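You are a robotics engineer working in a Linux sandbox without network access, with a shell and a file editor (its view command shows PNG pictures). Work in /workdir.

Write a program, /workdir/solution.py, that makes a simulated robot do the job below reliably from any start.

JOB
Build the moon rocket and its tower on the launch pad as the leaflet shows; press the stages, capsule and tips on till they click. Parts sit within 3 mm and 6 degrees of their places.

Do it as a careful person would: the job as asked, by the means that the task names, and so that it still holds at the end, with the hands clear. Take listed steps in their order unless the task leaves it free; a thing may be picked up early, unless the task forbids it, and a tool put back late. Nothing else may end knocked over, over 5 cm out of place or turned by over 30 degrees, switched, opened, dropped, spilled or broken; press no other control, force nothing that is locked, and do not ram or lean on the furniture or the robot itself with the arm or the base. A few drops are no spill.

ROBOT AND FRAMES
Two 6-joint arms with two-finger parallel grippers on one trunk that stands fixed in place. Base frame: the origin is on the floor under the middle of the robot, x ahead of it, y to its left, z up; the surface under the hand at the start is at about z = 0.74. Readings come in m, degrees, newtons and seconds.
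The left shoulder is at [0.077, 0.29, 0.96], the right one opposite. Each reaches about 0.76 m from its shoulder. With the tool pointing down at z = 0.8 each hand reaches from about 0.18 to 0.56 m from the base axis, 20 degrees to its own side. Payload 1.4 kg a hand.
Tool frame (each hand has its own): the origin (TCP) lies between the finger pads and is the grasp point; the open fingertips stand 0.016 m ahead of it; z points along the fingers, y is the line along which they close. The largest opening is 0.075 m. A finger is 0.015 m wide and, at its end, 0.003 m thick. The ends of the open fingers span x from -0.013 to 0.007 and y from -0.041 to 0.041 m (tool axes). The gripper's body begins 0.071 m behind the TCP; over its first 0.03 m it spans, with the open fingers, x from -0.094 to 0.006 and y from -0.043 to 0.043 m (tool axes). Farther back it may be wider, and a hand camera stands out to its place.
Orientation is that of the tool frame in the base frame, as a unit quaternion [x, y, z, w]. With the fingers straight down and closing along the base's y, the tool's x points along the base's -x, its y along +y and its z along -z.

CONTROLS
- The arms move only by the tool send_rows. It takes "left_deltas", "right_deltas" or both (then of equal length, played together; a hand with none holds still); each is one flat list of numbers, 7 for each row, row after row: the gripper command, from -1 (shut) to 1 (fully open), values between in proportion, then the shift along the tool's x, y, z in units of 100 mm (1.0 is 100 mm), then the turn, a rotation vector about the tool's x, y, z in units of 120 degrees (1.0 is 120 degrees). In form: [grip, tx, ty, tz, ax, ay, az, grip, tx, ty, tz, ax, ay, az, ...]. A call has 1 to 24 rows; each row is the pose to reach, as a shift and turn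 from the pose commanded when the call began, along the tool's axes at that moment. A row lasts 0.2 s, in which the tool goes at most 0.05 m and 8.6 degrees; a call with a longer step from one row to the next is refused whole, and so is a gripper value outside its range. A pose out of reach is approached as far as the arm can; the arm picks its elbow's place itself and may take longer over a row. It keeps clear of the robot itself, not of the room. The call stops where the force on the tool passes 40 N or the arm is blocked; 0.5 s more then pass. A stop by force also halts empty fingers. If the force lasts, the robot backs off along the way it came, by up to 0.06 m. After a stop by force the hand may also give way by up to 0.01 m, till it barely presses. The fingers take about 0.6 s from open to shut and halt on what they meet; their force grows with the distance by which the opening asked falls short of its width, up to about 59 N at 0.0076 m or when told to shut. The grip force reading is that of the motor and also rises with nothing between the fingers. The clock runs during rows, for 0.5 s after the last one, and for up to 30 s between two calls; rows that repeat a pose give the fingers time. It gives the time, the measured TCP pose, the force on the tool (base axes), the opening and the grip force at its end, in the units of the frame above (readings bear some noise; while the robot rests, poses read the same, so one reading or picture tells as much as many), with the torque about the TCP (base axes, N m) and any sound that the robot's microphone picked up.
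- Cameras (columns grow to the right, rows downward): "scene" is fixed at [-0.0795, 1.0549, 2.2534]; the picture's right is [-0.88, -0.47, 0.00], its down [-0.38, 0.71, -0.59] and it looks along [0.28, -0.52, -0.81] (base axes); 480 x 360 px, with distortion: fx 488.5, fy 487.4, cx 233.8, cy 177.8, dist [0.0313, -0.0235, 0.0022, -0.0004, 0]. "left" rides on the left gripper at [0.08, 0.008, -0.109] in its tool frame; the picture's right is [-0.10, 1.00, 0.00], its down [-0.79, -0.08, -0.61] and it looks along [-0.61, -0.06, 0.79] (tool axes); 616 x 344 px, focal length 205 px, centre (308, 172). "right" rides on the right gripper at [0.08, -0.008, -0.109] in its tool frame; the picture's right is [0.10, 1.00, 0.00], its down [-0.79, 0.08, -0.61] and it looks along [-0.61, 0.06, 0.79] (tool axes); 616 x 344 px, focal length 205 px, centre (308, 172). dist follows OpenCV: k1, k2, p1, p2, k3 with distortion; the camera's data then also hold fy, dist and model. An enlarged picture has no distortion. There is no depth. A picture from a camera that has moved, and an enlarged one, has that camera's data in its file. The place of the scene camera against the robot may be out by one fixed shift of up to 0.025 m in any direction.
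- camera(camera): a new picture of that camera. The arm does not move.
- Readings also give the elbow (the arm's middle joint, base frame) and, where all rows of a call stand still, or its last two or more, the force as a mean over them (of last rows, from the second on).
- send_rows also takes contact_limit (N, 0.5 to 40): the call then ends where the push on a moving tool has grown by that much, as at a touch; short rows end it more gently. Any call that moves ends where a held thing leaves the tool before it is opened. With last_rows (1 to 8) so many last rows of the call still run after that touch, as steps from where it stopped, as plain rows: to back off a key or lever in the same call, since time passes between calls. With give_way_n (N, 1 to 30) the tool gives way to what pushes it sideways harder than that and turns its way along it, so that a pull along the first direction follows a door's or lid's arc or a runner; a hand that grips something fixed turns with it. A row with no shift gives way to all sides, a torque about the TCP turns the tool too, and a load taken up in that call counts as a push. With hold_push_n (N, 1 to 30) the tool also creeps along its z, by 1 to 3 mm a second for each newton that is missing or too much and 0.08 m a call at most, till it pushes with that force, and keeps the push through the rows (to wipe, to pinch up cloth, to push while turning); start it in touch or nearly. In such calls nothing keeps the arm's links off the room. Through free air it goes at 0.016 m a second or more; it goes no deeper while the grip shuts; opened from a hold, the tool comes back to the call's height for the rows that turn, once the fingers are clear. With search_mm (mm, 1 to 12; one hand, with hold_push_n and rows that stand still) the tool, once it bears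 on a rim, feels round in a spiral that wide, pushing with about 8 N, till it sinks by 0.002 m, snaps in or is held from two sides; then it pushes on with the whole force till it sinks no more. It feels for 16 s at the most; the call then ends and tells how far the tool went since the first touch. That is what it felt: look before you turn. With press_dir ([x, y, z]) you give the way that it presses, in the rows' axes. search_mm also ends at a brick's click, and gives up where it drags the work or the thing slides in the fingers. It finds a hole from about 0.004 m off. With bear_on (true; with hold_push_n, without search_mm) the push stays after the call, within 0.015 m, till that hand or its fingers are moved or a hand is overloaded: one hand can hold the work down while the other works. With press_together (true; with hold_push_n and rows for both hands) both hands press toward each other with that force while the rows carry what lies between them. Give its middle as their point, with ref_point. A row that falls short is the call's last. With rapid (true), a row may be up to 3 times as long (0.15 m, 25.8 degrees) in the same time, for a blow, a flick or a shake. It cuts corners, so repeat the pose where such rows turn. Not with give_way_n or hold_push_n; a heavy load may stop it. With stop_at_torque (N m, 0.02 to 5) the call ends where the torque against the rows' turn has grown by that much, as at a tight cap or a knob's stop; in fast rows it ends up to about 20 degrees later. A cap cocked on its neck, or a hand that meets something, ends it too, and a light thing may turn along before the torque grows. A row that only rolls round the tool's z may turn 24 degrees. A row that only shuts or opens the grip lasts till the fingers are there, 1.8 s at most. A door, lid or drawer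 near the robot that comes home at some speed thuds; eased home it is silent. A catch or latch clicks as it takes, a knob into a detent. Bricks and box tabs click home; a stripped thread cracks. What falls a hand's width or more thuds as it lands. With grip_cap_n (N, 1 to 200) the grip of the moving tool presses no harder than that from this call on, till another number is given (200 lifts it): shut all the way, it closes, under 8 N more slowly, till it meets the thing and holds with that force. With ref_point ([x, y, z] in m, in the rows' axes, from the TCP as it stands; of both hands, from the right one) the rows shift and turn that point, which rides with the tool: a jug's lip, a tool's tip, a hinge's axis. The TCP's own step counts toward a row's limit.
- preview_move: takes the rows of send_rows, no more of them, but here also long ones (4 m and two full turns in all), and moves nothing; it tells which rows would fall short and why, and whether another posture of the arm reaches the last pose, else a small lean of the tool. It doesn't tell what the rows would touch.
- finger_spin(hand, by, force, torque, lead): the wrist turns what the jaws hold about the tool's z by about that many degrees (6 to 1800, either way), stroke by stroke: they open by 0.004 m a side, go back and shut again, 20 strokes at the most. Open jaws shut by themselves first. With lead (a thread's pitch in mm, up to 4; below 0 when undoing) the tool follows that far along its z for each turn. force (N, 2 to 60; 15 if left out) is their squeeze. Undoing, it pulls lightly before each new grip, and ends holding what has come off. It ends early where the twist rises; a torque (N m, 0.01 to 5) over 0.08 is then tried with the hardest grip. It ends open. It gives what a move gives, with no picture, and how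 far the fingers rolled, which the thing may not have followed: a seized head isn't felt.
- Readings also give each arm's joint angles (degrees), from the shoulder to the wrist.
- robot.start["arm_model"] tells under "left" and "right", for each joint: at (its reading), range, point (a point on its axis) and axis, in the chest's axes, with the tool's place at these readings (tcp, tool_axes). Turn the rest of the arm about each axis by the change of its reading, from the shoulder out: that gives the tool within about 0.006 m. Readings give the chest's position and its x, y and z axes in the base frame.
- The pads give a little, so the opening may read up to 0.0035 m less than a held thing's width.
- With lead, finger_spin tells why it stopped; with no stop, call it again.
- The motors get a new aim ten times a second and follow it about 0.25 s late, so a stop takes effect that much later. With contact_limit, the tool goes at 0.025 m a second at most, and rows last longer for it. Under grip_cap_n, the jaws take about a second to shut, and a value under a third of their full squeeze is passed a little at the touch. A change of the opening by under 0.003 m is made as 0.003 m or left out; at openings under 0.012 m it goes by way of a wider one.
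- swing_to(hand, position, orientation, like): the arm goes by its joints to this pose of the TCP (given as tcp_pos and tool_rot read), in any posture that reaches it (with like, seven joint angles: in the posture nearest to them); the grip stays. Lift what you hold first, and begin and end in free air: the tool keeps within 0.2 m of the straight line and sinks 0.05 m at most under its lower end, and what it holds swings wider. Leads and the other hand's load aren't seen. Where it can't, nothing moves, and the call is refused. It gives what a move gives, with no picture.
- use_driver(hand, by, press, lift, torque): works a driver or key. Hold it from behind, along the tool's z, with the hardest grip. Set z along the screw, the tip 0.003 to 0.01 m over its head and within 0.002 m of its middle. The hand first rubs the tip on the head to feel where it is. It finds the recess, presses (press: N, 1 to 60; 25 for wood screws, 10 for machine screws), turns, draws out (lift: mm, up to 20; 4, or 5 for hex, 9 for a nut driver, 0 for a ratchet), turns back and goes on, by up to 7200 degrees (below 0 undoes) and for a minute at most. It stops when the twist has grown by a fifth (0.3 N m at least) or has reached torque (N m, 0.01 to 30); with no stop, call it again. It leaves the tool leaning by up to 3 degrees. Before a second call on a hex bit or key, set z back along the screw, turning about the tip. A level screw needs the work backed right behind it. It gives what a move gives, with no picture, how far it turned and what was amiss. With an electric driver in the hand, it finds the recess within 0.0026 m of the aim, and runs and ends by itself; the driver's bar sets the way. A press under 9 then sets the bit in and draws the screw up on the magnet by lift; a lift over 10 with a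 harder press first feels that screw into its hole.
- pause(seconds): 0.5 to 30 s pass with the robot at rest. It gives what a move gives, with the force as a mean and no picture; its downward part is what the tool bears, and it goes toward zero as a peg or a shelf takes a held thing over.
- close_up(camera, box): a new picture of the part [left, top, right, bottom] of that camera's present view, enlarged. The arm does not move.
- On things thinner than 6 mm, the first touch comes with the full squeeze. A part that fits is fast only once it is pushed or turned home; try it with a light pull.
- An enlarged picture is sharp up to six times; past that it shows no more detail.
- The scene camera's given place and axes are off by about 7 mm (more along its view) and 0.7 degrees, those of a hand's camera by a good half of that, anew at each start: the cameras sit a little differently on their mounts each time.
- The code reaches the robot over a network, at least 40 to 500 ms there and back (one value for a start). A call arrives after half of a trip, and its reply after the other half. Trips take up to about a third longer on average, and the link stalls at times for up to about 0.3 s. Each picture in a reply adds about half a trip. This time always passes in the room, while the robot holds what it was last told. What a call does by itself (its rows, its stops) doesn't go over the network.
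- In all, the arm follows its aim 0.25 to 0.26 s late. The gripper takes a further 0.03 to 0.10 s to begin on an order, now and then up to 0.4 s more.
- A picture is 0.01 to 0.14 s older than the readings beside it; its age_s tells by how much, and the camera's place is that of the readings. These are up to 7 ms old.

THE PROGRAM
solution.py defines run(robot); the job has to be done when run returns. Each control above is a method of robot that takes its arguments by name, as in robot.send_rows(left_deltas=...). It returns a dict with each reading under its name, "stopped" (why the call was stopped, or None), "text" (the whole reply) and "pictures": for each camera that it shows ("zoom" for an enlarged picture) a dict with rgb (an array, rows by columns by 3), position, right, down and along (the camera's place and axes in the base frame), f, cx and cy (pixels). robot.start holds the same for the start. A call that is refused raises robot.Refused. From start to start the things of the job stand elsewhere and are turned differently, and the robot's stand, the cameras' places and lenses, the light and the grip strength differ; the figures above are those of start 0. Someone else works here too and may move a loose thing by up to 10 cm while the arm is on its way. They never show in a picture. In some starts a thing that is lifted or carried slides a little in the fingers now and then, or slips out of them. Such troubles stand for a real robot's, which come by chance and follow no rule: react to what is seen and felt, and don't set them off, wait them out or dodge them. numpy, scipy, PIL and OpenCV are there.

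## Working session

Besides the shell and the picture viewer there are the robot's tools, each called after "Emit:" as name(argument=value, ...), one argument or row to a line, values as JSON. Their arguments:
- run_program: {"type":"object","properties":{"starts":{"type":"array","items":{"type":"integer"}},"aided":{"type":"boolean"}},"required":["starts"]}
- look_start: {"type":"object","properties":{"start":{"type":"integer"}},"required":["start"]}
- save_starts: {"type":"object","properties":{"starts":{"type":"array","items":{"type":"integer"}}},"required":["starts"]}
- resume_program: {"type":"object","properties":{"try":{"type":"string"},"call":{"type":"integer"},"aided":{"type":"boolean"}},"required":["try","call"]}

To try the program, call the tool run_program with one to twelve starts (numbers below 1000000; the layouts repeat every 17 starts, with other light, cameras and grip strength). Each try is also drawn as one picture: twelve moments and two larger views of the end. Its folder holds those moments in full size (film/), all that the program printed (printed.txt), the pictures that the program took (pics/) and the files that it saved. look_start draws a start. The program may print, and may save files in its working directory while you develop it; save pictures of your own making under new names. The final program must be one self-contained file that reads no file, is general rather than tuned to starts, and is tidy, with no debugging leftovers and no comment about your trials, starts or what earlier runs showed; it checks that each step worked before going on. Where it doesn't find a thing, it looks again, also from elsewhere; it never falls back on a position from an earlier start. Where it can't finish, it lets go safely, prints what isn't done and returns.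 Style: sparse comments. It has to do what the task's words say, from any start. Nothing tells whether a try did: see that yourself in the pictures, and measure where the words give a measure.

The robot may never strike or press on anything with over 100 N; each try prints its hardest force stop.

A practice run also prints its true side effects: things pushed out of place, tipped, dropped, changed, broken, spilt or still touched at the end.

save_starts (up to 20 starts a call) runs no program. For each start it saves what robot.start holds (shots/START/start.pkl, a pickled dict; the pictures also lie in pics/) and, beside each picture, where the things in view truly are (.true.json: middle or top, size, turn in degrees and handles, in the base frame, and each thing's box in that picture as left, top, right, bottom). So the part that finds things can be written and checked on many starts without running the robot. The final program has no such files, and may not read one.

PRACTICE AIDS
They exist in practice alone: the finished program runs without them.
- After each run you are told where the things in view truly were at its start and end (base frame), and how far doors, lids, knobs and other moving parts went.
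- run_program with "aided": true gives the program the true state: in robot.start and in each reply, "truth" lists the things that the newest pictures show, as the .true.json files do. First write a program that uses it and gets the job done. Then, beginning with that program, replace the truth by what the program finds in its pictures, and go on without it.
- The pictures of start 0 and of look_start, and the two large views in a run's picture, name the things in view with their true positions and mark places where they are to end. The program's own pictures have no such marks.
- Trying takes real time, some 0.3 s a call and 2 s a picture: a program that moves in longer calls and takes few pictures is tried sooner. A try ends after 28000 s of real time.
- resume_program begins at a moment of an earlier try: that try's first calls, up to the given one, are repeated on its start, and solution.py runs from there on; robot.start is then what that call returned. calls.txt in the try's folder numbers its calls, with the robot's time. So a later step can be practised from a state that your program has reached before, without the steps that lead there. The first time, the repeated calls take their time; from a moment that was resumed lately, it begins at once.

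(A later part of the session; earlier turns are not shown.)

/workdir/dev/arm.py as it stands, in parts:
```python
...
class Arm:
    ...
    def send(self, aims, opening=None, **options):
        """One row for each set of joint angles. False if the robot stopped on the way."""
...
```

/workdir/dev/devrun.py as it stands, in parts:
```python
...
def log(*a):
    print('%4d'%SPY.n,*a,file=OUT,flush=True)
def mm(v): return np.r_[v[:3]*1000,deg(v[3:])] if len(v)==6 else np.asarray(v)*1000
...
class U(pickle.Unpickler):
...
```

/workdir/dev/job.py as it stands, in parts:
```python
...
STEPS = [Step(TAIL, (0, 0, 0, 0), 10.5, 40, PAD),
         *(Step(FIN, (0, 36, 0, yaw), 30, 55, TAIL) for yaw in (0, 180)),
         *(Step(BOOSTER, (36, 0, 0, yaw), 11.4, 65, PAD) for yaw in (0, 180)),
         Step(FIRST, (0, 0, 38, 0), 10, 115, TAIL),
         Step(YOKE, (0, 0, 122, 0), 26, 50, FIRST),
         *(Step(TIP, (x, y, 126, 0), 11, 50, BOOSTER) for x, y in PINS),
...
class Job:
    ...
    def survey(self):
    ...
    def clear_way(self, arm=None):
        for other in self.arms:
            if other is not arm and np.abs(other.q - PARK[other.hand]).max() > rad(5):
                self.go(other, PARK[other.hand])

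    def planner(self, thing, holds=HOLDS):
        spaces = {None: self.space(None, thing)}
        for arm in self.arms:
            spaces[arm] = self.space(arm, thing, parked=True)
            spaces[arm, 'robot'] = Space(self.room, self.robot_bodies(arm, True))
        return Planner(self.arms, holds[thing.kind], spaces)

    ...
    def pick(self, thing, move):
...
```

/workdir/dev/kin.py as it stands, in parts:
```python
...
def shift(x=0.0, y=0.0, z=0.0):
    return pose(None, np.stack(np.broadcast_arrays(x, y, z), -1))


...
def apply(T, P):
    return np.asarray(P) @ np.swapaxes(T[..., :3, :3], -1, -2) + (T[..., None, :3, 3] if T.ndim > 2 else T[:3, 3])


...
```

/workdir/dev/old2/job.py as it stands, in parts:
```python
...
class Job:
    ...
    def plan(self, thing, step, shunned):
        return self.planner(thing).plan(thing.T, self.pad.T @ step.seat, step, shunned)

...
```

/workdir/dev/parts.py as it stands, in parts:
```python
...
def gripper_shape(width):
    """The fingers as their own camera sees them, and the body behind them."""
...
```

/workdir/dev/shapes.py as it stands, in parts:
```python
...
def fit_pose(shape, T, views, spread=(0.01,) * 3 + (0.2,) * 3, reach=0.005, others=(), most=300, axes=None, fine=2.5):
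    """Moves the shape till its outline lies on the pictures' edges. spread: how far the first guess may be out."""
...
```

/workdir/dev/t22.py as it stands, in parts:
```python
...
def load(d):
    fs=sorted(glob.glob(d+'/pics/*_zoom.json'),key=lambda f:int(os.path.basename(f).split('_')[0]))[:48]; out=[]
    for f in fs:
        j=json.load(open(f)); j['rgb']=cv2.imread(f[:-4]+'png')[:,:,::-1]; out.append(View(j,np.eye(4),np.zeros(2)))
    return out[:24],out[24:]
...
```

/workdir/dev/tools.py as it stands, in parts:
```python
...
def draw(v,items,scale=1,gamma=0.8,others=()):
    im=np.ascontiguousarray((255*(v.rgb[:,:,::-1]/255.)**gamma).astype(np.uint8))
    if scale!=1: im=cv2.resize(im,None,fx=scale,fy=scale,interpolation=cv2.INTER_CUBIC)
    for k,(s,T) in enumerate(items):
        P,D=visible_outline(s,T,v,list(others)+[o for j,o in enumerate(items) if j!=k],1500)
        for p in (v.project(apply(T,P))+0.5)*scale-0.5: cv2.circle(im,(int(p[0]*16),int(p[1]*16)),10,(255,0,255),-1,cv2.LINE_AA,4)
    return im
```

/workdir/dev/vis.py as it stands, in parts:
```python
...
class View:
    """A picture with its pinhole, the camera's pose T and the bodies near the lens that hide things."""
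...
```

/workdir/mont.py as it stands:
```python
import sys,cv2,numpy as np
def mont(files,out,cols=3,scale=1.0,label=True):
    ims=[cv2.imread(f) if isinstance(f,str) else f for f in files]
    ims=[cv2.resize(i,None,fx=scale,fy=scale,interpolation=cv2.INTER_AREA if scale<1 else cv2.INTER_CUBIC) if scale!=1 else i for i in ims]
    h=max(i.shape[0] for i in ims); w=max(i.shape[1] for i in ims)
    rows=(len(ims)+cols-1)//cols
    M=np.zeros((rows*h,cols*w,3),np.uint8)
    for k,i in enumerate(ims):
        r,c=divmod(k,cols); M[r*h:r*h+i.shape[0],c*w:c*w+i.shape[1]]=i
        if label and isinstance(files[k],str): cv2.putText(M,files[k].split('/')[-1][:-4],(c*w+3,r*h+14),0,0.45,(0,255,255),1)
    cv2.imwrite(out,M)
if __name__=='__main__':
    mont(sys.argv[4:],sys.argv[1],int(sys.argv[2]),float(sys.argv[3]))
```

```bash
cd /workdir/runs; for s in 35 39 46; do echo == $s; tail -c 900 026_start$s/printed.txt; done; sed -n 815,842p 026_start39/trace.txt | cut -c1-190; ls 026_start35/pics | awk -F_ '$1>630 && $1<660' | head -20; ls 026_start35/film
```

```text
== 35
ere it was; trying again
the booster tip is not home yet; trying again
the booster tip has not clicked; trying again
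the booster tip is not where it was; trying again
the booster tip does not go on; trying again
the booster tip is not where it was; trying again
the booster tip does not go on; trying again
the booster tip does not go on; trying again
the booster tip does not go on; trying again
the booster tip is not where it was; trying again
the booster tip does not go on; trying again
the booster tip does not go on; trying again
Traceback (most recent call last):
  File "/workdir/dev/devrun.py", line 83, in run
    try: main(SPY,job,CFG)
         ~~~~^^^^^^^^^^^^^
  File "solution.py", line 9, in main
    job.do(step)
    ~~~~~~^^^^^^
  File "/workdir/dev/job.py", line 457, in do
    raise Impasse('the %s would not go on' % step.kind.name)
job.Impasse: the booster tip would not go on

== 39
g again
the booster tip is not home yet; trying again
the booster tip has not clicked; trying again
the booster tip has not clicked; trying again
the booster tip has not clicked; trying again
the booster tip is not home yet; trying again
the fingers closed beside the second stage; trying again
the second stage is not where it was; trying again
the second stage is not where it was; trying again
the second stage is not where it was; trying again
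the second stage is not where it was; trying again
v/job.py", line 459, in do
    self.advance(step, shunned)
    ~~~~~~~~~~~~^^^^^^^^^^^^^^^
  File "/workdir/dev/devrun.py", line 36, in g
    r=f(*a,**k)
  File "/workdir/dev/job.py", line 440, in advance
    raise Impasse('the %s %s' % (step.kind.name, 'cannot be brought to its seat' if parts else 'or the pad is nowhere to be seen'))
job.Impasse: the second stage or the pad is nowhere to be seen

== 46
the first stage is not where it was; trying again
the fingers closed beside the capsule; trying again
the capsule is not where it was; trying again
ir/dev/job.py", line 459, in do
    self.advance(step, shunned)
    ~~~~~~~~~~~~^^^^^^^^^^^^^^^
  File "/workdir/dev/devrun.py", line 36, in g
    r=f(*a,**k)
  File "/workdir/dev/job.py", line 440, in advance
    raise Impasse('the %s %s' % (step.kind.name, 'cannot be brought to its seat' if parts else 'or the pad is nowhere to be seen'))
job.Impasse: the capsule or the pad is nowhere to be seen

 855   fit check_hold second stage sc 0.19 n 154 d [-0.2 -2.9  0.2 -1.7 -0.4 -0.9] sd [0.3 0.4 0.4] true [-8.2 -6.9 -2.2] y125.0 t96
 855   fit check_hold second stage sc 0.30 n 167 d [ 0.  -3.7 -0.8 -7.  -0.   0.9] sd [0.2 0.3 0.3] true [-8.4 -2.7 -1.5] y125.0 t96
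 855   fit check_hold second stage sc 0.70 n 167 d [ -0.1  -6.8   3.7 -10.6  -0.1   1.4] sd [0.1 0.2 0.2] true [-8.3 -1.  -0.2] y125.0 t96
 855   fit check_hold second stage sc 0.25 n 165 d [ 0.4 -0.4  1.5 -3.7 -0.1  0.3] sd [0.2 0.3 0.3] true [-9.  -0.7 -0.4] y125.0 t96
 855   fit check_hold second stage sc 0.23 n 168 d [ 0.4 -3.4 -0.3 -6.  -0.1  0. ] sd [0.2 0.4 0.3] true [-8.7 -9.3 -1.5] y125.0 t96
 855   fit check_hold second stage sc 0.16 n 111 d [-0.1  1.1  0.   3.5  0.2  0.1] sd [0.9 0.4 1.3] true [-8.4 -2.8 -3.2] y125.0 t96
 855   fit check_hold second stage sc 0.17 n 112 d [-0.1  4.4 -0.4  4.5 -0.6 -1.1] sd [0.8 0.4 1.2] true [-8.4 -7.6  3.1] y125.0 t96
 855   fit check_hold second stage sc 0.19 n 112 d [ 0.8 -0.8  1.   0.7  1.3  2. ] sd [0.8 0.3 1.1] true [-9.5  4.4 -0.7] y125.0 t96
 855   fit check_hold second stage sc 0.17 n 103 d [ 0.1 -1.   1.2 -1.8  1.3  1.8] sd [0.9 1.  1.6] true [-8.5 -7.  -3.9] y125.0 t96
 855   fit check_hold second stage sc 0.20 n 158 d [-1.  -0.6 -2.  -6.4  0.6 -2.7] sd [0.3 0.4 0.4] true [-7.4 -7.6 -0.9] y125.0 t96
 855   fit check_hold second stage sc 0.18 n 157 d [ 1.2  0.4 -1.5 -1.5 -0.8  2.2] sd [0.2 0.4 0.4] true [ -9.6 -10.1   4.4] y125.0 t96
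 855   fit check_hold second stage sc 0.25 n 161 d [  0.7  -2.2  -0.7 -12.2  -0.4   0.9] sd [0.2 0.3 0.3] true [-9.2 -0.7  1.2] y125.0 t96
 855   fit check_hold second stage sc 0.13 n 152 d [-0.9  1.4 -0.7  6.1  0.3 -0.4] sd [0.3 0.5 0.4] true [ -7.4 -15.9  -1.8] y125.0 t96
 856   line err [-1.5 -0.9 -1.2 -0.3  0.5 -0.1] F [-1.6 -1.1  0.2] w 33.9
 857   line err [-0.2 -0.2  1.9 -0.3  0.4 -0.1] F [-0.4 -0.1  4.4] w 33.9
 858   grip 47.9 -> 48.0 f 0.0
 859   line err [ 2.9  1.2  1.9  0.1 -0.2  0.1] F [-0.4  0.6 -1.6] w 48.0
 859 PLAN t1439 cpu87 second stage [359.7 -57.4 771.7] left cost 3.3 w35 tilt -46->45 rest [410. -50. 748.] 0 H[ 4.2  0.  44.4]
 860   go right [-12. -25. 120.  55.  -0.  -0.]
 861   go left [-31.  26. 124.   4.  40.  43.]
 863   cal n35 [-0.1 -0.  -0.   0.   0.   0. ]
 864   fit measure second stage sc 0.80 n 202 d [-2.8 -0.2 -0.1  0.1 -0.  -1.1] sd [0.1 0.5 0.1] true [-7.9 -0.6  0.1] y144.0 t98
 865   line err [-1.   0.3 -0.1 -0.1  0.4  0.2] F [-0.4  0.8  1.6] w 54.9
 867   fit measure second stage sc 0.77 n 192 d [-0.2 -0.   0.   0.1 -0.   0. ] sd [0.1 0.3 0.1] true [-7.7 -0.6  0.1] y144.0 t98
 868   line err [-0.8  0.1 -0.2  0.1  0.1  0. ] F [ 0.1  1.2 -0.1] w 54.9
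 869   line err [-0.1 -0.1  0.5  0.   0.   0. ] F [0.1 0.4 0.4] w 54.9
 869   settle err [-0.1 -0.1  0.5  0.   0.   0. ] F [0.1 0.4 0.4] w 54.9
 870    !! stopped in row 2 (left hand): the held thing left the tool; the commanded pose is now the measured one ['heard: crash', 'stopped in row 2 (left hand): the held thing left the tool
631_zoom.json
631_zoom.png
634_zoom.json
634_zoom.png
641_zoom.json
641_zoom.png
645_zoom.json
645_zoom.png
646_zoom.json
646_zoom.png
657_zoom.json
657_zoom.png
658_zoom.json
658_zoom.png
00_0s.png
01_49s.png
02_144s.png
03_224s.png
04_348s.png
05_536s.png
06_816s.png
07_1005s.png
08_1257s.png
09_1547s.png
10_2114s.png
11_2383s.png
```

```bash
cd /workdir; cat > solution.py <<'E'
def run(robot):
    for c in (8, 12, 16, 20, 24, 26, 28, 30, 32, 34, 36, 38, 40, 43, 46, 50, 55, 60):
        r = robot.send_rows(left_deltas=[-1, 0, 0, 0, 0, 0, 0] * 2, grip_cap_n=c)
        print(c, r['time'], r['left_width'], r['left_gripper_force'], r.get('heard'), r['stopped'])
        if r.get('heard'):
            break
E
head -c 600 runs/026_start39/calls.txt
```

```text
1 2.5 s send_rows
2 4.5 s send_rows
3 5.8 s pause
4 6.1 s close_up
5 6.5 s close_up
6 7.0 s close_up
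7 7.4 s close_up
8 12.6 s send_rows
9 13.9 s pause
10 14.2 s close_up
11 14.6 s close_up
12 15.0 s close_up
13 15.4 s close_up
14 19.0 s send_rows
15 20.3 s pause
16 20.6 s close_up
17 21.0 s close_up
18 21.4 s close_up
19 21.8 s close_up
20 27.2 s send_rows
21 28.5 s pause
22 28.8 s close_up
23 29.2 s close_up
24 29.6 s close_up
25 30.1 s close_up
26 33.8 s send_rows
27 35.1 s pause
28 35.4 s close_up
29 35.8 s close_up
30 36.2 s close_up
31 36.7 s close_up
32 40.4 s send_rows
33 41.7 s pause
```

Emit:
resume_program(
  try="026_start39",
  call=869,
)

```text
start 39: the program ran to its end; ended at 1472 s after 9 calls; force stops 0; side effects: rk upper broken; bit~0/2 is still touched; bit~0/3 is still touched; picture: runs/027_start39/film.png
truly, at the start (base frame, m): launch pad middle [0.503, 0.145, 0.764], turned 165.0 degrees; tail unit middle [0.298, 0.219, 0.772], turned 88.0 degrees; tail fin middle [0.353, 0.42, 0.775], turned -89.0 degrees; short booster pair middle [0.365, 0.322, 0.816], turned -68.0 degrees; tail fin middle [0.352, 0.495, 0.775], turned -89.0 degrees; short booster pair middle [0.444, 0.416, 0.816], turned -134.0 degrees; booster yoke middle [0.332, -0.011, 0.755], turned -3.0 degrees; launch tower middle [0.552, -0.011, 0.833], turned -89.0 degrees; first stage middle [0.435, 0.545, 0.77], turned -179.0 degrees; red booster tip middle [0.275, -0.193, 0.751], turned -134.0 degrees; red booster tip middle [0.594, -0.145, 0.759], turned -138.0 degrees; red booster tip middle [0.538, -0.262, 0.751], turned -148.0 degrees; red booster tip middle [0.578, -0.205, 0.759], turned 149.0 degrees; second stage middle [0.519, -0.07, 0.768], turned -47.0 degrees; crew capsule middle [0.312, 0.102, 0.765], turned 71.0 degrees; nose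 spike middle [0.327, -0.253, 0.749], turned -3.0 degrees
truly, at the end (base frame, m): launch pad middle [0.503, 0.145, 0.764], turned 165.0 degrees; tail unit middle [0.503, 0.144, 0.79], turned -15.0 degrees; tail fin middle [0.493, 0.109, 0.794], turned 165.0 degrees; short booster pair middle [0.468, 0.154, 0.834], turned -15.0 degrees; tail fin middle [0.512, 0.18, 0.794], turned -16.0 degrees; short booster pair middle [0.537, 0.135, 0.834], turned 165.0 degrees; booster yoke middle [0.503, 0.145, 0.895], turned -15.0 degrees; launch tower middle [0.552, -0.011, 0.833], turned -89.0 degrees; first stage middle [0.503, 0.144, 0.859], turned 173.0 degrees; red booster tip middle [0.473, 0.17, 0.91], turned -168.0 degrees; red booster tip middle [0.542, 0.151, 0.91], turned 22.0 degrees; red booster tip middle [0.464, 0.137, 0.91], turned 10.0 degrees; red booster tip middle [0.533, 0.119, 0.91], turned 40.0 degrees; second stage middle [-8.55, 24.377, -60.004], turned 140.0 degrees; crew capsule middle [0.312, 0.102, 0.765], turned 71.0 degrees; nose spike middle [0.327, -0.255, 0.748], turned -7.0 degrees
8 1462.2 0.0342 8.4 None None
12 1463.4 0.0342 7.9 None None
16 1464.6 0.0342 15.4 None None
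20 1465.8 0.0342 16.4 None None
24 1467.0 0.0339 21.1 None None
26 1468.2 0.0339 21.7 None None
28 1469.4 0.0339 27.0 None None
30 1470.6 0.0339 27.2 None None
32 1471.6 0.018 0.0 crash stopped in row 2 (left hand): the held thing left the tool; the commanded pose is now the measured one
```

```bash
cd /workdir; cat > solution.py <<'E'
import numpy as np
from scipy.spatial.transform import Rotation as R
def run(robot):
    s = robot.start
    print(s['left_tcp_pos'], s['left_contact_force'], s['left_width'], s['left_gripper_force'])
    down = R.from_quat(s['left_tool_rot']).inv().apply([0, 0, -1])
    robot.close_up(camera='left', box=[250, 160, 370, 230])
    for k in range(25):
        r = robot.send_rows(left_deltas=[2 * 0.014 / 0.075 - 1, *(down * 0.01), 0, 0, 0] * 2)
        print(k, r['left_tcp_pos'], r['left_contact_force'], r['left_width'], r['left_gripper_force'], r.get('heard'), r['stopped'])
        if r.get('heard'):
            break
E
```

```text
(no output)
```

Emit:
resume_program(
  try="026_start35",
  call=646,
)

```text
start 35: the program ran to its end; ended at 1055 s after 8 calls; force stops 0; side effects: rk tip0 broken; picture: runs/028_start35/film.png
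truly, at the start (base frame, m): launch pad middle [0.422, 0.15, 0.764], turned -90.0 degrees; tail unit middle [0.308, 0.283, 0.772], turned -93.0 degrees; tail fin middle [0.322, 0.41, 0.775], turned -90.0 degrees; short booster pair middle [0.399, 0.34, 0.816], turned 21.0 degrees; tail fin middle [0.322, 0.485, 0.775], turned -90.0 degrees; short booster pair middle [0.494, 0.415, 0.816], turned -11.0 degrees; booster yoke middle [0.275, 0.059, 0.755], turned 142.0 degrees; launch tower middle [0.512, -0.025, 0.833], turned -90.0 degrees; first stage middle [0.404, 0.459, 0.77], turned -170.0 degrees; red booster tip middle [0.535, 0.029, 0.759], turned -7.0 degrees; red booster tip middle [0.462, -0.108, 0.759], turned 141.0 degrees; red booster tip middle [0.528, 0.127, 0.759], turned -120.0 degrees; red booster tip middle [0.275, -0.105, 0.759], turned 153.0 degrees; second stage middle [0.511, -0.233, 0.768], turned -35.0 degrees; crew capsule middle [0.262, 0.166, 0.765], turned -108.0 degrees; nose spike middle [0.324, -0.085, 0.755], turned -27.0 degrees
truly, at the end (base frame, m): launch pad middle [0.422, 0.15, 0.764], turned -90.0 degrees; tail unit middle [0.422, 0.15, 0.79], turned -91.0 degrees; tail fin middle [0.459, 0.146, 0.794], turned -102.0 degrees; short booster pair middle [0.422, 0.114, 0.834], turned 90.0 degrees; tail fin middle [0.386, 0.15, 0.794], turned 89.0 degrees; short booster pair middle [0.422, 0.186, 0.834], turned -89.0 degrees; booster yoke middle [0.422, 0.15, 0.895], turned -90.0 degrees; launch tower middle [0.512, -0.025, 0.833], turned -90.0 degrees; first stage middle [0.422, 0.15, 0.859], turned 108.0 degrees; red booster tip middle [-8.599, 20.35, -59.983], turned -173.0 degrees; red booster tip middle [0.462,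 -0.108, 0.759], turned 141.0 degrees; red booster tip middle [0.405, 0.186, 0.91], turned -69.0 degrees; red booster tip middle [0.275, -0.105, 0.759], turned 153.0 degrees; second stage middle [0.511, -0.233, 0.768], turned -35.0 degrees; crew capsule middle [0.262, 0.166, 0.765], turned -108.0 degrees; nose spike middle [0.324, -0.085, 0.755], turned -27.0 degrees
[0.4376, 0.184, 0.939] [0.4, 0.1, 3.5] 0.0141 1.9
0 [0.4388, 0.1838, 0.9388] [0.6, 0.2, 5.1] 0.0143 1.4 None None
1 [0.4397, 0.1837, 0.9388] [0.6, -0.9, 5.3] 0.0143 1.9 None None
2 [0.4405, 0.1833, 0.9384] [0.3, 0.1, 6.8] 0.0144 2.8 None None
3 [0.4412, 0.1834, 0.9384] [1.3, -0.8, 7.9] 0.0146 2.5 None None
4 [0.4412, 0.1834, 0.9384] [0.1, -0.1, 7.1] 0.0146 2.6 None None
5 [0.4417, 0.1833, 0.9384] [-0.1, -0.7, 7.1] 0.0146 3.2 None None
6 [0.437, 0.1848, 0.9293] [-0.9, -0.4, 0.9] 0.0144 0.0 crash stopped in row 2 (left hand): the held thing left the tool; the commanded pose is now the measured one
```

```bash
cd /workdir; cat > solution.py <<'E'
import numpy as np, cv2
from scipy.spatial.transform import Rotation as R
def run(robot):
    s = robot.start
    down = R.from_quat(s['left_tool_rot']).inv().apply([0, 0, -1])
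    for k in range(14):
        r = robot.send_rows(left_deltas=[2 * 0.014 / 0.075 - 1, *(down * (0.01 if k < 6 else 0.002)), 0, 0, 0] * 2)
        print(k, r['left_tcp_pos'], r['left_contact_force'], r['left_width'], r['left_gripper_force'], r.get('heard'), r['stopped'])
        if k in (0, 5) or k > 5:
            cv2.imwrite('z%02d.png' % k, robot.close_up(camera='left', box=[268, 110, 388, 190])['pictures']['zoom']['rgb'][:, :, ::-1])
        if r.get('heard'):
            break
E
grep -n -A14 "press_home" runs/026_start39/trace.txt | grep -v "cal n\|go left\|go right" | cut -c1-150 | sed -n 1,75p
```

```text
535: 586 press_home
538- 590   fit measure booster tip sc 0.87 n 56 d [ 0.3 -0.4 -0.2  0.1  0.3 -0. ] sd [0.6 0.2 0.6] true [-11.1   3.6   0.7] y38.0 t0
539- 591   line err [ 0.1 -0.4  2.1 -0.2 -0.3 -0. ] F [-1.5  0.2  0.4] w 21.9
540- 593   fit measure booster tip sc 0.92 n 56 d [-0.4 -0.1 -0.2  0.1  0.1 -0. ] sd [0.5 0.2 0.4] true [-10.6   3.7   0.9] y38.0 t0
541- 594   line err [ 1.4  0.5 -0.3  0.3 -0.3 -0.1] F [-3.9  1.2 -1.2] w 21.9
542- 595   line err [-2.   0.8 -0.2  0.2  0.5  0.1] F [ 2.6 -0.5  0.6] w 21.9
543- 596   line err [-0.3  0.7  0.8 -0.1  0.   0.1] F [ 1.  -0.9  0.7] w 21.9
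544- 596   settle err [-0.3  0.7  0.8 -0.1  0.   0.1] F [ 1.  -0.9  0.7] w 21.9
545- 597   grip 14.0 -> 14.1 f 0.0
546- 598   line err [ 6.4 -2.4  7.2 -0.6 -1.8  0.1] F [0.1 0.2 3.4] w 14.1
547- 599   push err [ 0.   0.5 -0.8  0.1  0.1  0. ] F [-0.1 -0.6  7.1] w 14.4 [-0. -0. -6.]
548- 600   push err [-3.1  2.4 -3.1  0.7  0.9  0.1] F [-1.3 -0.4 12.2] w 14.7 [ -0.  -0. -12.]
549- 601   push err [-5.6  3.8 -5.3  1.   1.5  0.1] F [-0.9  0.1 17.6] w 15.3 [ -0.  -0. -17.]
--
557: 606 press_home
560- 610   fit measure booster tip sc 0.88 n 54 d [ 0.3  0.2 -0.   0.   0.1  0. ] sd [0.6 0.2 0.6] true [-11.9   3.5   0.9] y38.0 t0
561- 611   line err [ 2.6 -0.9  4.6 -0.3 -0.9  0.5] F [-1.6  0.2 -0.2] w 21.9
562- 613   fit measure booster tip sc 0.91 n 54 d [-0.3  0.1  0.  -0.1  0.   0. ] sd [0.5 0.2 0.4] true [-11.6   3.4   0.9] y38.0 t0
563- 614   line err [-0.6  0.5  0.6 -0.1 -0.1 -0.3] F [-2.5  1.8 -0.7] w 21.9
564- 614   settle err [-0.6  0.5  0.6 -0.1 -0.1 -0.3] F [-2.5  1.8 -0.7] w 21.9
565- 615   grip 14.0 -> 14.1 f 0.0
566- 616   line err [ 7.5 -2.3  7.8 -0.7 -1.9  0.2] F [1.4 0.5 3.9] w 14.1
567- 617   push err [ 0.3  0.3 -1.3  0.1 -0.1  0.1] F [ 1.3 -0.3  6.8] w 14.4 [-0. -0. -6.]
568- 618   push err [-4.3  2.7 -3.7  0.7  1.1  0.2] F [-0.3 -1.1 12.9] w 15.0 [ -0.  -0. -12.]
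569- 619   push err [-7.2  4.  -5.4  1.   1.8  0.1] F [ 0.   0.2 17. ] w 15.3 [ -0.  -0. -17.]
570- 620   push err [-9.   5.6 -7.   1.5  2.3  0.2] F [-1.6  0.  20.9] w 15.6 [ -0.  -0. -21.]
571- 621   push err [-10.8   6.9 -12.7   2.1   3.2   0.2] F [ 0.8 -0.3 24.1] w 15.9 [ -0.  -0. -25.]
--
577: 624 press_home
580- 628   fit measure booster tip sc 0.92 n 54 d [ 0.6 -0.  -0.1  0.  -0.1 -0. ] sd [0.6 0.2 0.6] true [-12.2   3.4   1. ] y39.0 t0
581- 629   line err [-0.8 -0.3 -0.7  0.2  0.1 -0.1] F [-1.4  0.9  0. ] w 21.6
582- 631   fit measure booster tip sc 0.89 n 56 d [-0.4 -0.1  0.2  0.2  0.2 -0. ] sd [0.5 0.2 0.4] true [-11.8   3.5   0.8] y39.0 t0
583- 632   line err [-0.   0.8  2.2 -0.2  0.  -0. ] F [-2.2  1.4 -0.8] w 21.6
584- 633   line err [ 1.8  0.5  0.7 -0.1 -0.3  0.2] F [1.1 0.3 0.3] w 21.6
585- 634   line err [-1.7 -0.3 -1.   0.2  0.3 -0.3] F [ 2.1 -1.1 -0.1] w 21.6
586- 635   line err [ 0.9 -0.5 -0.  -0.  -0.2 -0. ] F [-2.1  0.1  0.2] w 21.6
587- 635   settle err [ 0.9 -0.5 -0.  -0.  -0.2 -0. ] F [-2.1  0.1  0.2] w 21.6
588- 636   grip 14.0 -> 13.8 f 0.0
589- 637   line err [ 4.6 -1.3  8.2 -0.4 -1.4 -0.1] F [ 2.1 -0.5  2.7] w 13.8
590- 638   push err [-0.9  0.5 -1.7  0.2  0.3  0. ] F [-0.9 -0.1  4.4] w 14.1 [-0. -0. -6.]
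591- 639   push err [-2.2  1.7 -3.6  0.6  0.6  0. ] F [ 0.6  0.9 11. ] w 14.4 [ -0.  -0. -12.]
--
639: 685 press_home
642- 689   fit measure booster tip sc 0.84 n 54 d [ 0.7 -0.3 -0.4 -0.2  0.4  0.1] sd [0.5 0.2 0.6] true [-11.4   3.5   0.3] y40.0 t0
643- 690   line err [-1.2  0.5 -1.1  0.3  0.4  0.1] F [-0.1  0.2  1.6] w 21.9
644- 692   fit measure booster tip sc 0.87 n 53 d [ 0.  -0.2 -0.1  0.1  0.4  0. ] sd [0.5 0.2 0.5] true [-11.4   3.6   0.4] y40.0 t0
645- 693   line err [ 0.7 -0.7  2.1 -0.4 -0.5  0.1] F [-2.   0.6 -0.4] w 21.9
646- 694   line err [-0.8  1.2 -1.8  0.5  0.4  0. ] F [0.7 0.7 0.4] w 21.9
647- 695   line err [ 0.4 -0.4 -2.2 -0.1  0.1  0.1] F [ 1.4 -1.1  0.8] w 21.9
648- 696   line err [-0.4  0.8 -0.9  0.3  0.   0. ] F [-0.8  0.7 -1.4] w 21.9
649- 696   settle err [-0.4  0.8 -0.9  0.3  0.   0. ] F [-0.8  0.7 -1.4] w 21.9
650- 697   grip 14.0 -> 14.1 f 0.1
651- 698   line err [ 1.6 -0.5  6.4 -0.2 -1.  -0. ] F [ 1.7 -0.2  0.7] w 14.1
652- 699   push err [-1.8  0.8 -0.8  0.1  0.2 -0.1] F [ 4.3 -2.7  6.5] w 14.4 [-0. -0. -6.]
653- 700   push err [-3.3  1.5 -2.5  0.4  0.6 -0.1] F [ 1.5 -1.3 10.2] w 14.7 [ -0.  -0. -12.]
```

Emit:
resume_program(
  try="026_start35",
  call=646,
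)

```text
start 35: the program ran to its end; ended at 1057 s after 12 calls; force stops 0; side effects: rk tip0 broken; picture: runs/029_start35/film.png
truly, at the start (base frame, m): launch pad middle [0.422, 0.15, 0.764], turned -90.0 degrees; tail unit middle [0.308, 0.283, 0.772], turned -93.0 degrees; tail fin middle [0.322, 0.41, 0.775], turned -90.0 degrees; short booster pair middle [0.399, 0.34, 0.816], turned 21.0 degrees; tail fin middle [0.322, 0.485, 0.775], turned -90.0 degrees; short booster pair middle [0.494, 0.415, 0.816], turned -11.0 degrees; booster yoke middle [0.275, 0.059, 0.755], turned 142.0 degrees; launch tower middle [0.512, -0.025, 0.833], turned -90.0 degrees; first stage middle [0.404, 0.459, 0.77], turned -170.0 degrees; red booster tip middle [0.535, 0.029, 0.759], turned -7.0 degrees; red booster tip middle [0.462, -0.108, 0.759], turned 141.0 degrees; red booster tip middle [0.528, 0.127, 0.759], turned -120.0 degrees; red booster tip middle [0.275, -0.105, 0.759], turned 153.0 degrees; second stage middle [0.511, -0.233, 0.768], turned -35.0 degrees; crew capsule middle [0.262, 0.166, 0.765], turned -108.0 degrees; nose spike middle [0.324, -0.085, 0.755], turned -27.0 degrees
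truly, at the end (base frame, m): launch pad middle [0.422, 0.15, 0.764], turned -90.0 degrees; tail unit middle [0.422, 0.15, 0.79], turned -90.0 degrees; short booster pair middle [0.422, 0.114, 0.834], turned 90.0 degrees; tail fin middle [0.386, 0.15, 0.794], turned 90.0 degrees; short booster pair middle [0.422, 0.186, 0.835], turned -90.0 degrees; booster yoke middle [0.422, 0.149, 0.895], turned -90.0 degrees; launch tower middle [0.512, -0.025, 0.833], turned -90.0 degrees; first stage middle [0.422, 0.149, 0.859], turned 109.0 degrees; red booster tip middle [-8.599, 20.35, -59.983], turned -173.0 degrees; red booster tip middle [0.462, -0.108, 0.759], turned 141.0 degrees; red booster tip middle [0.405, 0.186, 0.91], turned -70.0 degrees; red booster tip middle [0.275, -0.105, 0.759], turned 153.0 degrees; second stage middle [0.511, -0.233, 0.768], turned -35.0 degrees; crew capsule middle [0.262, 0.166, 0.765], turned -108.0 degrees; nose spike middle [0.324, -0.085, 0.755], turned -27.0 degrees; rocket board middle [0.412, 0.15, 0.751], turned -90.0 degrees
0 [0.4389, 0.184, 0.939] [0.4, -0.7, 5.0] 0.0143 1.5 None None
1 [0.4397, 0.1837, 0.9388] [0.6, -0.9, 5.2] 0.0143 1.9 None None
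2 [0.4405, 0.1833, 0.9384] [0.3, 0.1, 6.8] 0.0144 2.8 None None
3 [0.4412, 0.1834, 0.9384] [1.3, -0.8, 7.9] 0.0146 2.5 None None
4 [0.4412, 0.1834, 0.9384] [0.1, -0.1, 7.1] 0.0146 2.6 None None
5 [0.4417, 0.1833, 0.9383] [-0.1, -0.7, 7.1] 0.0146 3.2 None None
6 [0.4417, 0.1834, 0.9383] [-0.4, -0.5, 7.2] 0.0146 2.7 None None
7 [0.4364, 0.1854, 0.93] [-0.5, 0.3, 1.1] 0.014 0.1 crash stopped in row 2 (left hand): the held thing left the tool; the commanded pose is now the measured one
```

```bash
cd /workdir; python3 mont.py pics/a.png 2 1 runs/029_start35/z00.png runs/029_start35/z05.png runs/029_start35/z06.png runs/029_start35/z07.png
```

```text
(no output)
```

View /workdir/pics/a.png

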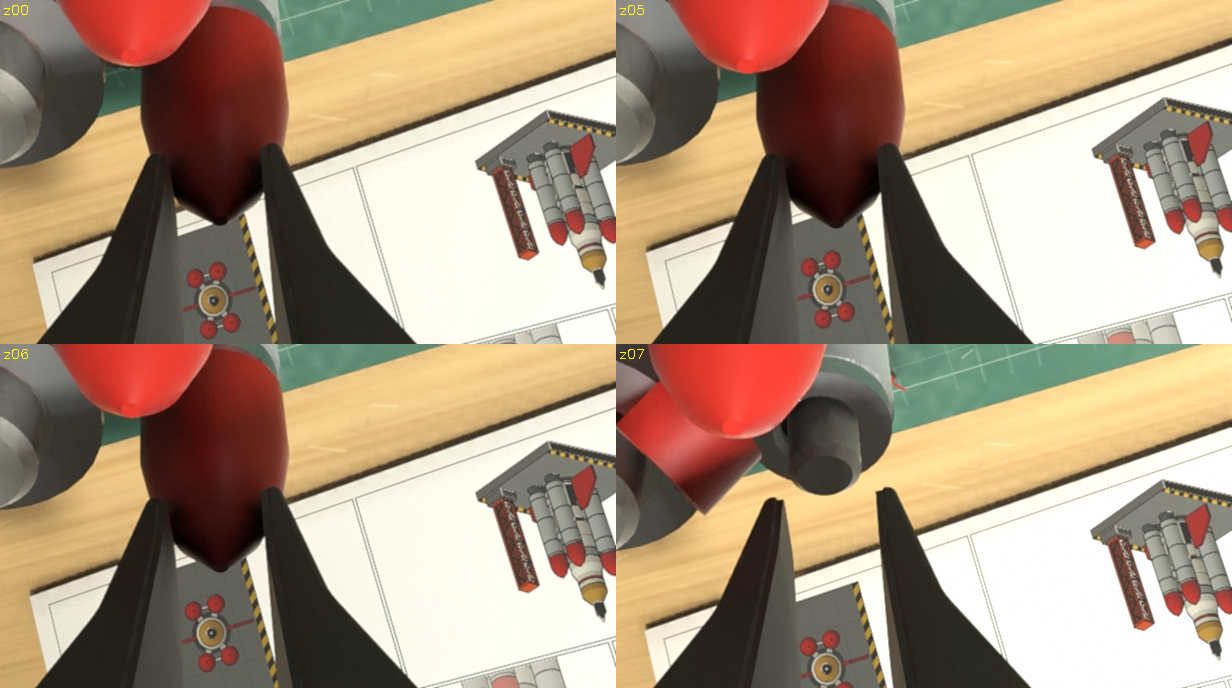

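```bash
cd /workdir; cat > dev/sol_crush.py <<'E'
import sys
sys.path.insert(0,'/workdir/dev')
import devrun
from job import *
class Gone(Setback): pass
def main(robot,job,cfg):
    job=Job(robot); job.survey()
    old=Arm.grip
    def grip(arm,opening,rows=2):
        if opening>0: return old(arm,opening,rows)
        out=[]
        for c in (10,20,24,26,28,30,32,34,36,38,40,43,46,50,55,60,200):
            arm.send([arm.aim]*2,0,grip_cap_n=c); r=robot.last
            out.append('%d:%.0f'%(c,r[arm.hand+'_gripper_force']))
            if 'crash' in str(r.get('heard')): out.append('CRASH'); break
        print(name,arm.hand,*out[-5:]); devrun.log(name,*out)
        old(arm,arm.width+0.012 if 'CRASH' not in out else 0.05)
        raise Gone('CRASH' in out)
    Arm.grip=grip
    for k in (0,3,5,6,7,7,7,11,12,13,14):
        step=STEPS[k]; name=step.kind.name
        for thing in [t for t in job.things if t.kind is step.kind and not t.lost]:
            move=job.planner(thing).plan(thing.T,job.pad.T@step.seat,step,[])
            if move:
                try:
                    job.clear_way(move.arm); job.pick(thing,move)
                except Gone as e: thing.lost=e.args[0]
                except Setback as e: print(name,e)
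                break
def run(robot): devrun.run(robot,main)
E
cp dev/sol_crush.py solution.py
```

```text
(no output)
```

Emit:
run_program(
  starts=[39,37,28],
)

```text
start 39: the program ran to its end; ended at 551 s after 368 calls; force stops 0; side effects: rk booster0 broken; rk core broken; rk tip0 broken; rk tip1 broken; rk tip2 broken; rk upper broken; picture: runs/030_start39/film.png
truly, at the start (base frame, m): launch pad middle [0.503, 0.145, 0.764], turned 165.0 degrees; tail unit middle [0.298, 0.219, 0.772], turned 88.0 degrees; tail fin middle [0.353, 0.42, 0.775], turned -89.0 degrees; short booster pair middle [0.365, 0.322, 0.816], turned -68.0 degrees; tail fin middle [0.352, 0.495, 0.775], turned -89.0 degrees; short booster pair middle [0.444, 0.416, 0.816], turned -134.0 degrees; booster yoke middle [0.332, -0.011, 0.755], turned -3.0 degrees; launch tower middle [0.552, -0.011, 0.833], turned -89.0 degrees; first stage middle [0.435, 0.545, 0.77], turned -179.0 degrees; red booster tip middle [0.275, -0.193, 0.751], turned -134.0 degrees; red booster tip middle [0.594, -0.145, 0.759], turned -138.0 degrees; red booster tip middle [0.538, -0.262, 0.751], turned -148.0 degrees; red booster tip middle [0.578, -0.205, 0.759], turned 149.0 degrees; second stage middle [0.519, -0.07, 0.768], turned -47.0 degrees; crew capsule middle [0.312, 0.102, 0.765], turned 71.0 degrees; nose spike middle [0.327, -0.253, 0.749], turned -3.0 degrees
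truly, at the end (base frame, m): launch pad middle [0.503, 0.145, 0.764], turned 165.0 degrees; tail unit middle [0.298, 0.219, 0.772], turned 88.0 degrees; tail fin middle [0.353, 0.42, 0.775], turned -89.0 degrees; short booster pair middle [-8.551, 17.35, -59.932], turned -68.0 degrees; tail fin middle [0.352, 0.495, 0.775], turned -89.0 degrees; short booster pair middle [0.444, 0.416, 0.816], turned -134.0 degrees; booster yoke middle [0.333, -0.013, 0.755], turned -3.0 degrees; launch tower middle [0.552, -0.012, 0.833], turned -89.0 degrees; first stage middle [-8.551, 19.395, -60.0], turned -179.0 degrees; red booster tip middle [0.276, -0.192, 0.751], turned -135.0 degrees; red booster tip middle [0.593, -0.146, 0.759], turned -110.0 degrees; red booster tip middle [-8.567, 22.348, -60.003], turned -131.0 degrees; red booster tip middle [0.578, -0.205, 0.759], turned 149.0 degrees; second stage middle [0.521, -0.07, 0.768], turned -49.0 degrees; crew capsule middle [0.309, 0.102, 0.765], turned 72.0 degrees; rocket board middle [0.448, 0.162, 0.751], turned -89.0 degrees
tail unit left 46:44 50:44 55:56 60:55 200:56
booster pair left 46:43 50:43 55:43 60:43 200:43
first stage left 46:35 50:35 55:35 60:35 200:35
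yoke left 46:44 50:44 55:56 60:56 200:55
booster tip right 38:33 40:33 43:33 46:39 CRASH
booster tip right 38:34 40:33 43:33 46:45 CRASH
booster tip right 38:34 40:34 43:33 46:45 CRASH
second stage right 28:28 30:28 32:28 34:34 CRASH
capsule left 38:33 40:33 43:34 46:45 CRASH
spike left 46:56 50:56 55:56 60:56 200:56
launch tower right 38:33 40:34 43:34 46:44 CRASH

start 37: the program ran to its end; ended at 464 s after 366 calls; force stops 0; side effects: rk booster0 broken; rk core broken; rk tip0 broken; rk tip2 broken; rk tip3 broken; rk upper broken; picture: runs/030_start37/film.png
truly, at the start (base frame, m): launch pad middle [0.48, 0.071, 0.764], turned 171.0 degrees; tail unit middle [0.317, 0.29, 0.772], turned -132.0 degrees; tail fin middle [0.376, 0.36, 0.775], turned -90.0 degrees; short booster pair middle [0.542, 0.237, 0.816], turned 95.0 degrees; tail fin middle [0.376, 0.435, 0.775], turned -90.0 degrees; short booster pair middle [0.328, 0.493, 0.816], turned -160.0 degrees; booster yoke middle [0.294, 0.005, 0.753], turned -107.0 degrees; launch tower middle [0.565, -0.075, 0.833], turned -90.0 degrees; first stage middle [0.558, 0.478, 0.77], turned -41.0 degrees; red booster tip middle [0.391, -0.065, 0.759], turned -128.0 degrees; red booster tip middle [0.455, -0.099, 0.759], turned 142.0 degrees; red booster tip middle [0.414, -0.154, 0.759], turned -127.0 degrees; red booster tip middle [0.576, -0.289, 0.759], turned -8.0 degrees; second stage middle [0.292, 0.179, 0.763], turned 137.0 degrees; crew capsule middle [0.492, -0.282, 0.765], turned -164.0 degrees; nose spike middle [0.354, -0.084, 0.755], turned 145.0 degrees
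truly, at the end (base frame, m): launch pad middle [0.48, 0.071, 0.764], turned 171.0 degrees; tail unit middle [0.316, 0.29, 0.772], turned -132.0 degrees; tail fin middle [0.376, 0.36, 0.775], turned -90.0 degrees; short booster pair middle [-8.55, 17.3, -59.932], turned 95.0 degrees; tail fin middle [0.376, 0.435, 0.775], turned -90.0 degrees; short booster pair middle [0.328, 0.493, 0.816], turned -160.0 degrees; booster yoke middle [0.298, 0.002, 0.754], turned -106.0 degrees; launch tower middle [0.565, -0.075, 0.833], turned -90.0 degrees; first stage middle [-8.58, 19.267, -60.0], turned -42.0 degrees; red booster tip middle [-8.566, 20.294, -60.003], turned -120.0 degrees; red booster tip middle [0.455, -0.099, 0.759], turned 142.0 degrees; red booster tip middle [0.413, -0.153, 0.759], turned -127.0 degrees; red booster tip middle [0.578, -0.289, 0.759], turned -9.0 degrees; second stage middle [0.291, 0.177, 0.763], turned 163.0 degrees; crew capsule middle [0.493, -0.281, 0.765], turned -164.0 degrees; nose spike middle [0.345, -0.079, 0.756], turned 146.0 degrees
tail unit left 46:50 50:50 55:50 60:51 200:51
booster pair left 38:30 40:31 43:41 46:51 CRASH
first stage left 46:28 50:27 55:27 60:27 200:28
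yoke left 46:51 50:51 55:50 60:51 200:51
booster tip left 38:30 40:30 43:40 46:51 CRASH
booster tip left 36:30 38:30 40:31 43:41 CRASH
booster tip right 38:31 40:30 43:41 46:51 CRASH
second stage right 38:30 40:30 43:40 46:51 CRASH
capsule right 36:31 38:30 40:30 43:41 CRASH
spike left 46:51 50:51 55:51 60:51 200:51
launch tower right 36:30 38:30 40:30 43:41 CRASH

start 28: the program ran to its end; ended at 470 s after 351 calls; force stops 0; side effects: rk booster0 broken; rk core broken; rk tip0 broken; rk tip1 broken; rk tip2 broken; rk upper broken; picture: runs/030_start28/film.png
truly, at the start (base frame, m): launch pad middle [0.488, 0.153, 0.764], turned -91.0 degrees; tail unit middle [0.336, 0.255, 0.772], turned -133.0 degrees; tail fin middle [0.372, 0.36, 0.775], turned -90.0 degrees; short booster pair middle [0.557, 0.307, 0.816], turned 23.0 degrees; tail fin middle [0.372, 0.435, 0.775], turned -90.0 degrees; short booster pair middle [0.416, 0.512, 0.808], turned 89.0 degrees; booster yoke middle [0.318, 0.04, 0.755], turned -149.0 degrees; launch tower middle [0.562, -0.075, 0.833], turned -90.0 degrees; first stage middle [0.505, 0.484, 0.77], turned -77.0 degrees; red booster tip middle [0.331, -0.087, 0.759], turned -137.0 degrees; red booster tip middle [0.356, -0.147, 0.759], turned 80.0 degrees; red booster tip middle [0.455, -0.282, 0.759], turned -12.0 degrees; red booster tip middle [0.573, -0.142, 0.759], turned 110.0 degrees; second stage middle [0.522, -0.212, 0.768], turned 139.0 degrees; crew capsule middle [0.439, -0.134, 0.765], turned 169.0 degrees; nose spike middle [0.512, -0.094, 0.755], turned 16.0 degrees
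truly, at the end (base frame, m): launch pad middle [0.488, 0.153, 0.764], turned -91.0 degrees; tail unit middle [0.335, 0.257, 0.772], turned -134.0 degrees; tail fin middle [0.372, 0.36, 0.775], turned -90.0 degrees; short booster pair middle [-8.557, 17.296, -59.932], turned 23.0 degrees; tail fin middle [0.372, 0.435, 0.775], turned -90.0 degrees; short booster pair middle [0.416, 0.512, 0.808], turned 89.0 degrees; booster yoke middle [0.318, 0.04, 0.755], turned -149.0 degrees; launch tower middle [0.562, -0.075, 0.833], turned -90.0 degrees; first stage middle [-8.601, 19.287, -60.0], turned -77.0 degrees; red booster tip middle [-8.563, 20.28, -60.003], turned -150.0 degrees; red booster tip middle [0.357, -0.143, 0.759], turned 98.0 degrees; red booster tip middle [0.456, -0.281, 0.759], turned -17.0 degrees; red booster tip middle [0.573, -0.142, 0.759], turned 110.0 degrees; second stage middle [0.515, -0.217, 0.768], turned -168.0 degrees; crew capsule middle [0.44, -0.135, 0.765], turned 169.0 degrees; nose spike middle [0.512, -0.094, 0.755], turned 16.0 degrees
tail unit left 46:41 50:52 55:53 60:52 200:52
booster pair left 36:32 38:32 40:31 43:43 CRASH
first stage left 46:34 50:34 55:35 60:35 200:35
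yoke left 46:42 50:52 55:52 60:52 200:52
booster tip right 36:32 38:32 40:32 43:36 CRASH
booster tip left 40:32 43:42 46:43 50:52 CRASH
booster tip right 36:31 38:31 40:31 43:42 CRASH
second stage left 40:31 43:43 46:42 50:53 CRASH
capsule left 40:31 43:42 46:42 50:52 CRASH
spike the right hand did not get there
launch tower right 40:32 43:42 46:41 50:52 CRASH
```

```bash
cd /workdir/runs; for s in 39 37 28; do grep -E "crash| 10:" 030_start$s/trace.txt | cut -c1-170; echo; done
```

```text
 102 tail unit 10:12 20:22 24:21 26:27 28:28 30:27 32:32 34:33 36:33 38:33 40:33 43:33 46:44 50:44 55:56 60:55 200:56
 126    !! stopped in row 2 (left hand): the held thing left the tool; the commanded pose is now the measured one ['heard: crash', 'stopped in row 2 (left hand): the held
 131 booster pair 10:8 20:16 24:22 26:23 28:28 30:28 32:28 34:34 36:34 38:34 40:34 43:34 46:43 50:43 55:43 60:43 200:43
 157    !! stopped in row 2 (left hand): the held thing left the tool; the commanded pose is now the measured one ['heard: crash', 'stopped in row 2 (left hand): the held
 162 first stage 10:12 20:21 24:21 26:28 28:28 30:28 32:34 34:33 36:32 38:33 40:33 43:33 46:35 50:35 55:35 60:35 200:35
 191 yoke 10:12 20:21 24:21 26:28 28:28 30:28 32:28 34:34 36:34 38:34 40:34 43:33 46:44 50:44 55:56 60:56 200:55
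 216    !! None ['heard: crash']
 216 booster tip 10:12 20:21 24:21 26:27 28:27 30:27 32:33 34:33 36:33 38:33 40:33 43:33 46:39 CRASH
 242    !! None ['heard: crash']
 242 booster tip 10:12 20:21 24:21 26:28 28:28 30:28 32:28 34:33 36:34 38:34 40:33 43:33 46:45 CRASH
 267    !! None ['heard: crash']
 267 booster tip 10:12 20:21 24:21 26:28 28:28 30:28 32:28 34:34 36:33 38:34 40:34 43:33 46:45 CRASH
 286    !! None ['heard: crash']
 286 second stage 10:14 20:16 24:22 26:23 28:28 30:28 32:28 34:34 CRASH
 312    !! None ['heard: crash']
 312 capsule 10:12 20:21 24:21 26:28 28:27 30:27 32:33 34:34 36:33 38:33 40:33 43:34 46:45 CRASH
 340 spike 10:9 20:17 24:22 26:22 28:28 30:28 32:28 34:34 36:34 38:33 40:33 43:33 46:56 50:56 55:56 60:56 200:56
 366    !! None ['heard: crash']
 366 launch tower 10:12 20:21 24:21 26:27 28:27 30:28 32:33 34:33 36:33 38:33 40:34 43:34 46:44 CRASH

 101 tail unit 10:11 20:20 24:25 26:25 28:25 30:30 32:30 34:31 36:30 38:30 40:30 43:41 46:50 50:50 55:50 60:51 200:51
 125    !! None ['heard: crash']
 125 booster pair 10:13 20:21 24:20 26:25 28:26 30:30 32:31 34:31 36:31 38:30 40:31 43:41 46:51 CRASH
 149    !! stopped in row 2 (left hand): the held thing left the tool; the commanded pose is now the measured one ['heard: crash', 'stopped in row 2 (left hand): the held
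 155 first stage 10:11 20:19 24:25 26:25 28:25 30:30 32:31 34:30 36:30 38:31 40:30 43:27 46:28 50:27 55:27 60:27 200:28
 185 yoke 10:13 20:20 24:25 26:25 28:25 30:31 32:31 34:30 36:30 38:30 40:30 43:41 46:51 50:51 55:50 60:51 200:51
 210    !! None ['heard: crash']
 210 booster tip 10:13 20:20 24:26 26:25 28:25 30:30 32:30 34:30 36:30 38:30 40:30 43:40 46:51 CRASH
 234    !! None ['heard: crash']
 234 booster tip 10:12 20:19 24:25 26:25 28:25 30:30 32:30 34:30 36:30 38:30 40:31 43:41 CRASH
 260    !! None ['heard: crash']
 260 booster tip 10:13 20:20 24:20 26:25 28:26 30:31 32:30 34:31 36:30 38:31 40:30 43:41 46:51 CRASH
 286    !! None ['heard: crash']
 286 second stage 10:10 20:19 24:25 26:25 28:25 30:30 32:30 34:30 36:30 38:30 40:30 43:40 46:51 CRASH
 309    !! None ['heard: crash']
 309 capsule 10:8 20:20 24:25 26:26 28:25 30:31 32:30 34:30 36:31 38:30 40:30 43:41 CRASH
 339 spike 10:6 20:18 24:24 26:24 28:25 30:31 32:30 34:30 36:30 38:31 40:30 43:51 46:51 50:51 55:51 60:51 200:51
 364    !! None ['heard: crash']
 364 launch tower 10:10 20:19 24:25 26:24 28:25 30:30 32:30 34:30 36:30 38:30 40:30 43:41 CRASH

 101 tail unit 10:11 20:20 24:20 26:26 28:26 30:26 32:31 34:32 36:32 38:32 40:31 43:42 46:41 50:52 55:53 60:52 200:52
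 125    !! None ['heard: crash']
 125 booster pair 10:14 20:16 24:20 26:26 28:26 30:26 32:31 34:31 36:32 38:32 40:31 43:43 CRASH
 148    !! stopped in row 2 (left hand): the held thing left the tool; the commanded pose is now the measured one ['heard: crash', 'stopped in row 2 (left hand): the held
 154 first stage 10:11 20:20 24:20 26:26 28:26 30:26 32:31 34:31 36:31 38:32 40:31 43:34 46:34 50:34 55:35 60:35 200:35
 182 yoke 10:11 20:20 24:20 26:26 28:26 30:26 32:32 34:31 36:31 38:31 40:32 43:42 46:42 50:52 55:52 60:52 200:52
 207    !! None ['heard: crash']
 207 booster tip 10:8 20:16 24:21 26:26 28:26 30:26 32:31 34:31 36:32 38:32 40:32 43:36 CRASH
 235    !! None ['heard: crash']
 235 booster tip 10:11 20:16 24:20 26:26 28:26 30:26 32:32 34:32 36:32 38:32 40:32 43:42 46:43 50:52 CRASH
 261    !! None ['heard: crash']
 261 booster tip 10:11 20:20 24:20 26:26 28:26 30:25 32:32 34:32 36:31 38:31 40:31 43:42 CRASH
 290    !! None ['heard: crash']
 290 second stage 10:8 20:16 24:21 26:26 28:27 30:27 32:32 34:31 36:32 38:32 40:31 43:43 46:42 50:53 CRASH
 315    !! None ['heard: crash']
 315 capsule 10:13 20:16 24:21 26:26 28:26 30:27 32:31 34:30 36:30 38:30 40:31 43:42 46:42 50:52 CRASH
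 349    !! None ['heard: crash']
 349 launch tower 10:11 20:20 24:20 26:26 28:26 30:26 32:31 34:31 36:32 38:32 40:32 43:42 46:41 50:52 CRASH
```

```bash
cd /workdir/dev; ls ../runs/029_start35/pics | head -20; cat > t23.py <<'E'
import devrun
from devrun import *
import glob
job=U(open('../runs/026_start35/ck/635.pkl','rb')).load(); arm=job.arms[0]
def view(f):
    j=json.load(open(f)); j['rgb']=cv2.imread(f[:-4]+'png')[:,:,::-1]; v=View(j,arm.eye,np.zeros(2)); v.near=[(gripper_shape(0.0143),np.eye(4),-0.0015)]; return v
H=LEDGES[TIP].H[2]
for k,f in enumerate(sorted(glob.glob('../runs/029_start35/pics/*zoom.json'))[:3]):
    v=view(f)
    best=max((fit_pose(TIP.shape,shift(x,0,z)@inv(H),[v],(0.003,0.002,0.002,0.01,0.01,0.01),0.003) for x in (-0.004,0,0.004) for z in (-0.002,0,0.002)),key=lambda f:f.score)
    print(f,'%.2f'%best.score,mm(apply(best.T,np.array([0,0,0.029]))),'nominal',mm(apply(inv(H),np.array([0,0,0.029]))))
    cv2.imwrite('/tmp/o%d.png'%k,tools.draw(v,[(TIP.shape,best.T),(gripper_shape(0.0143),np.eye(4))],1,0.8,()))
E
python3 t23.py; cd ..; python3 mont.py pics/a.png 2 1 /tmp/o0.png /tmp/o2.png
```

```text
706_zoom.json
706_zoom.png
712_zoom.json
712_zoom.png
714_zoom.json
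714_zoom.png
716_zoom.json
716_zoom.png
../runs/029_start35/pics/706_zoom.json 0.48 [-1.7 -0.  17.6] nominal [-1.1  0.  17.8]
../runs/029_start35/pics/712_zoom.json 0.46 [-1.   0.1 16.1] nominal [-1.1  0.  17.8]
../runs/029_start35/pics/714_zoom.json 0.46 [-0.8  0.1 15.6] nominal [-1.1  0.  17.8]
```

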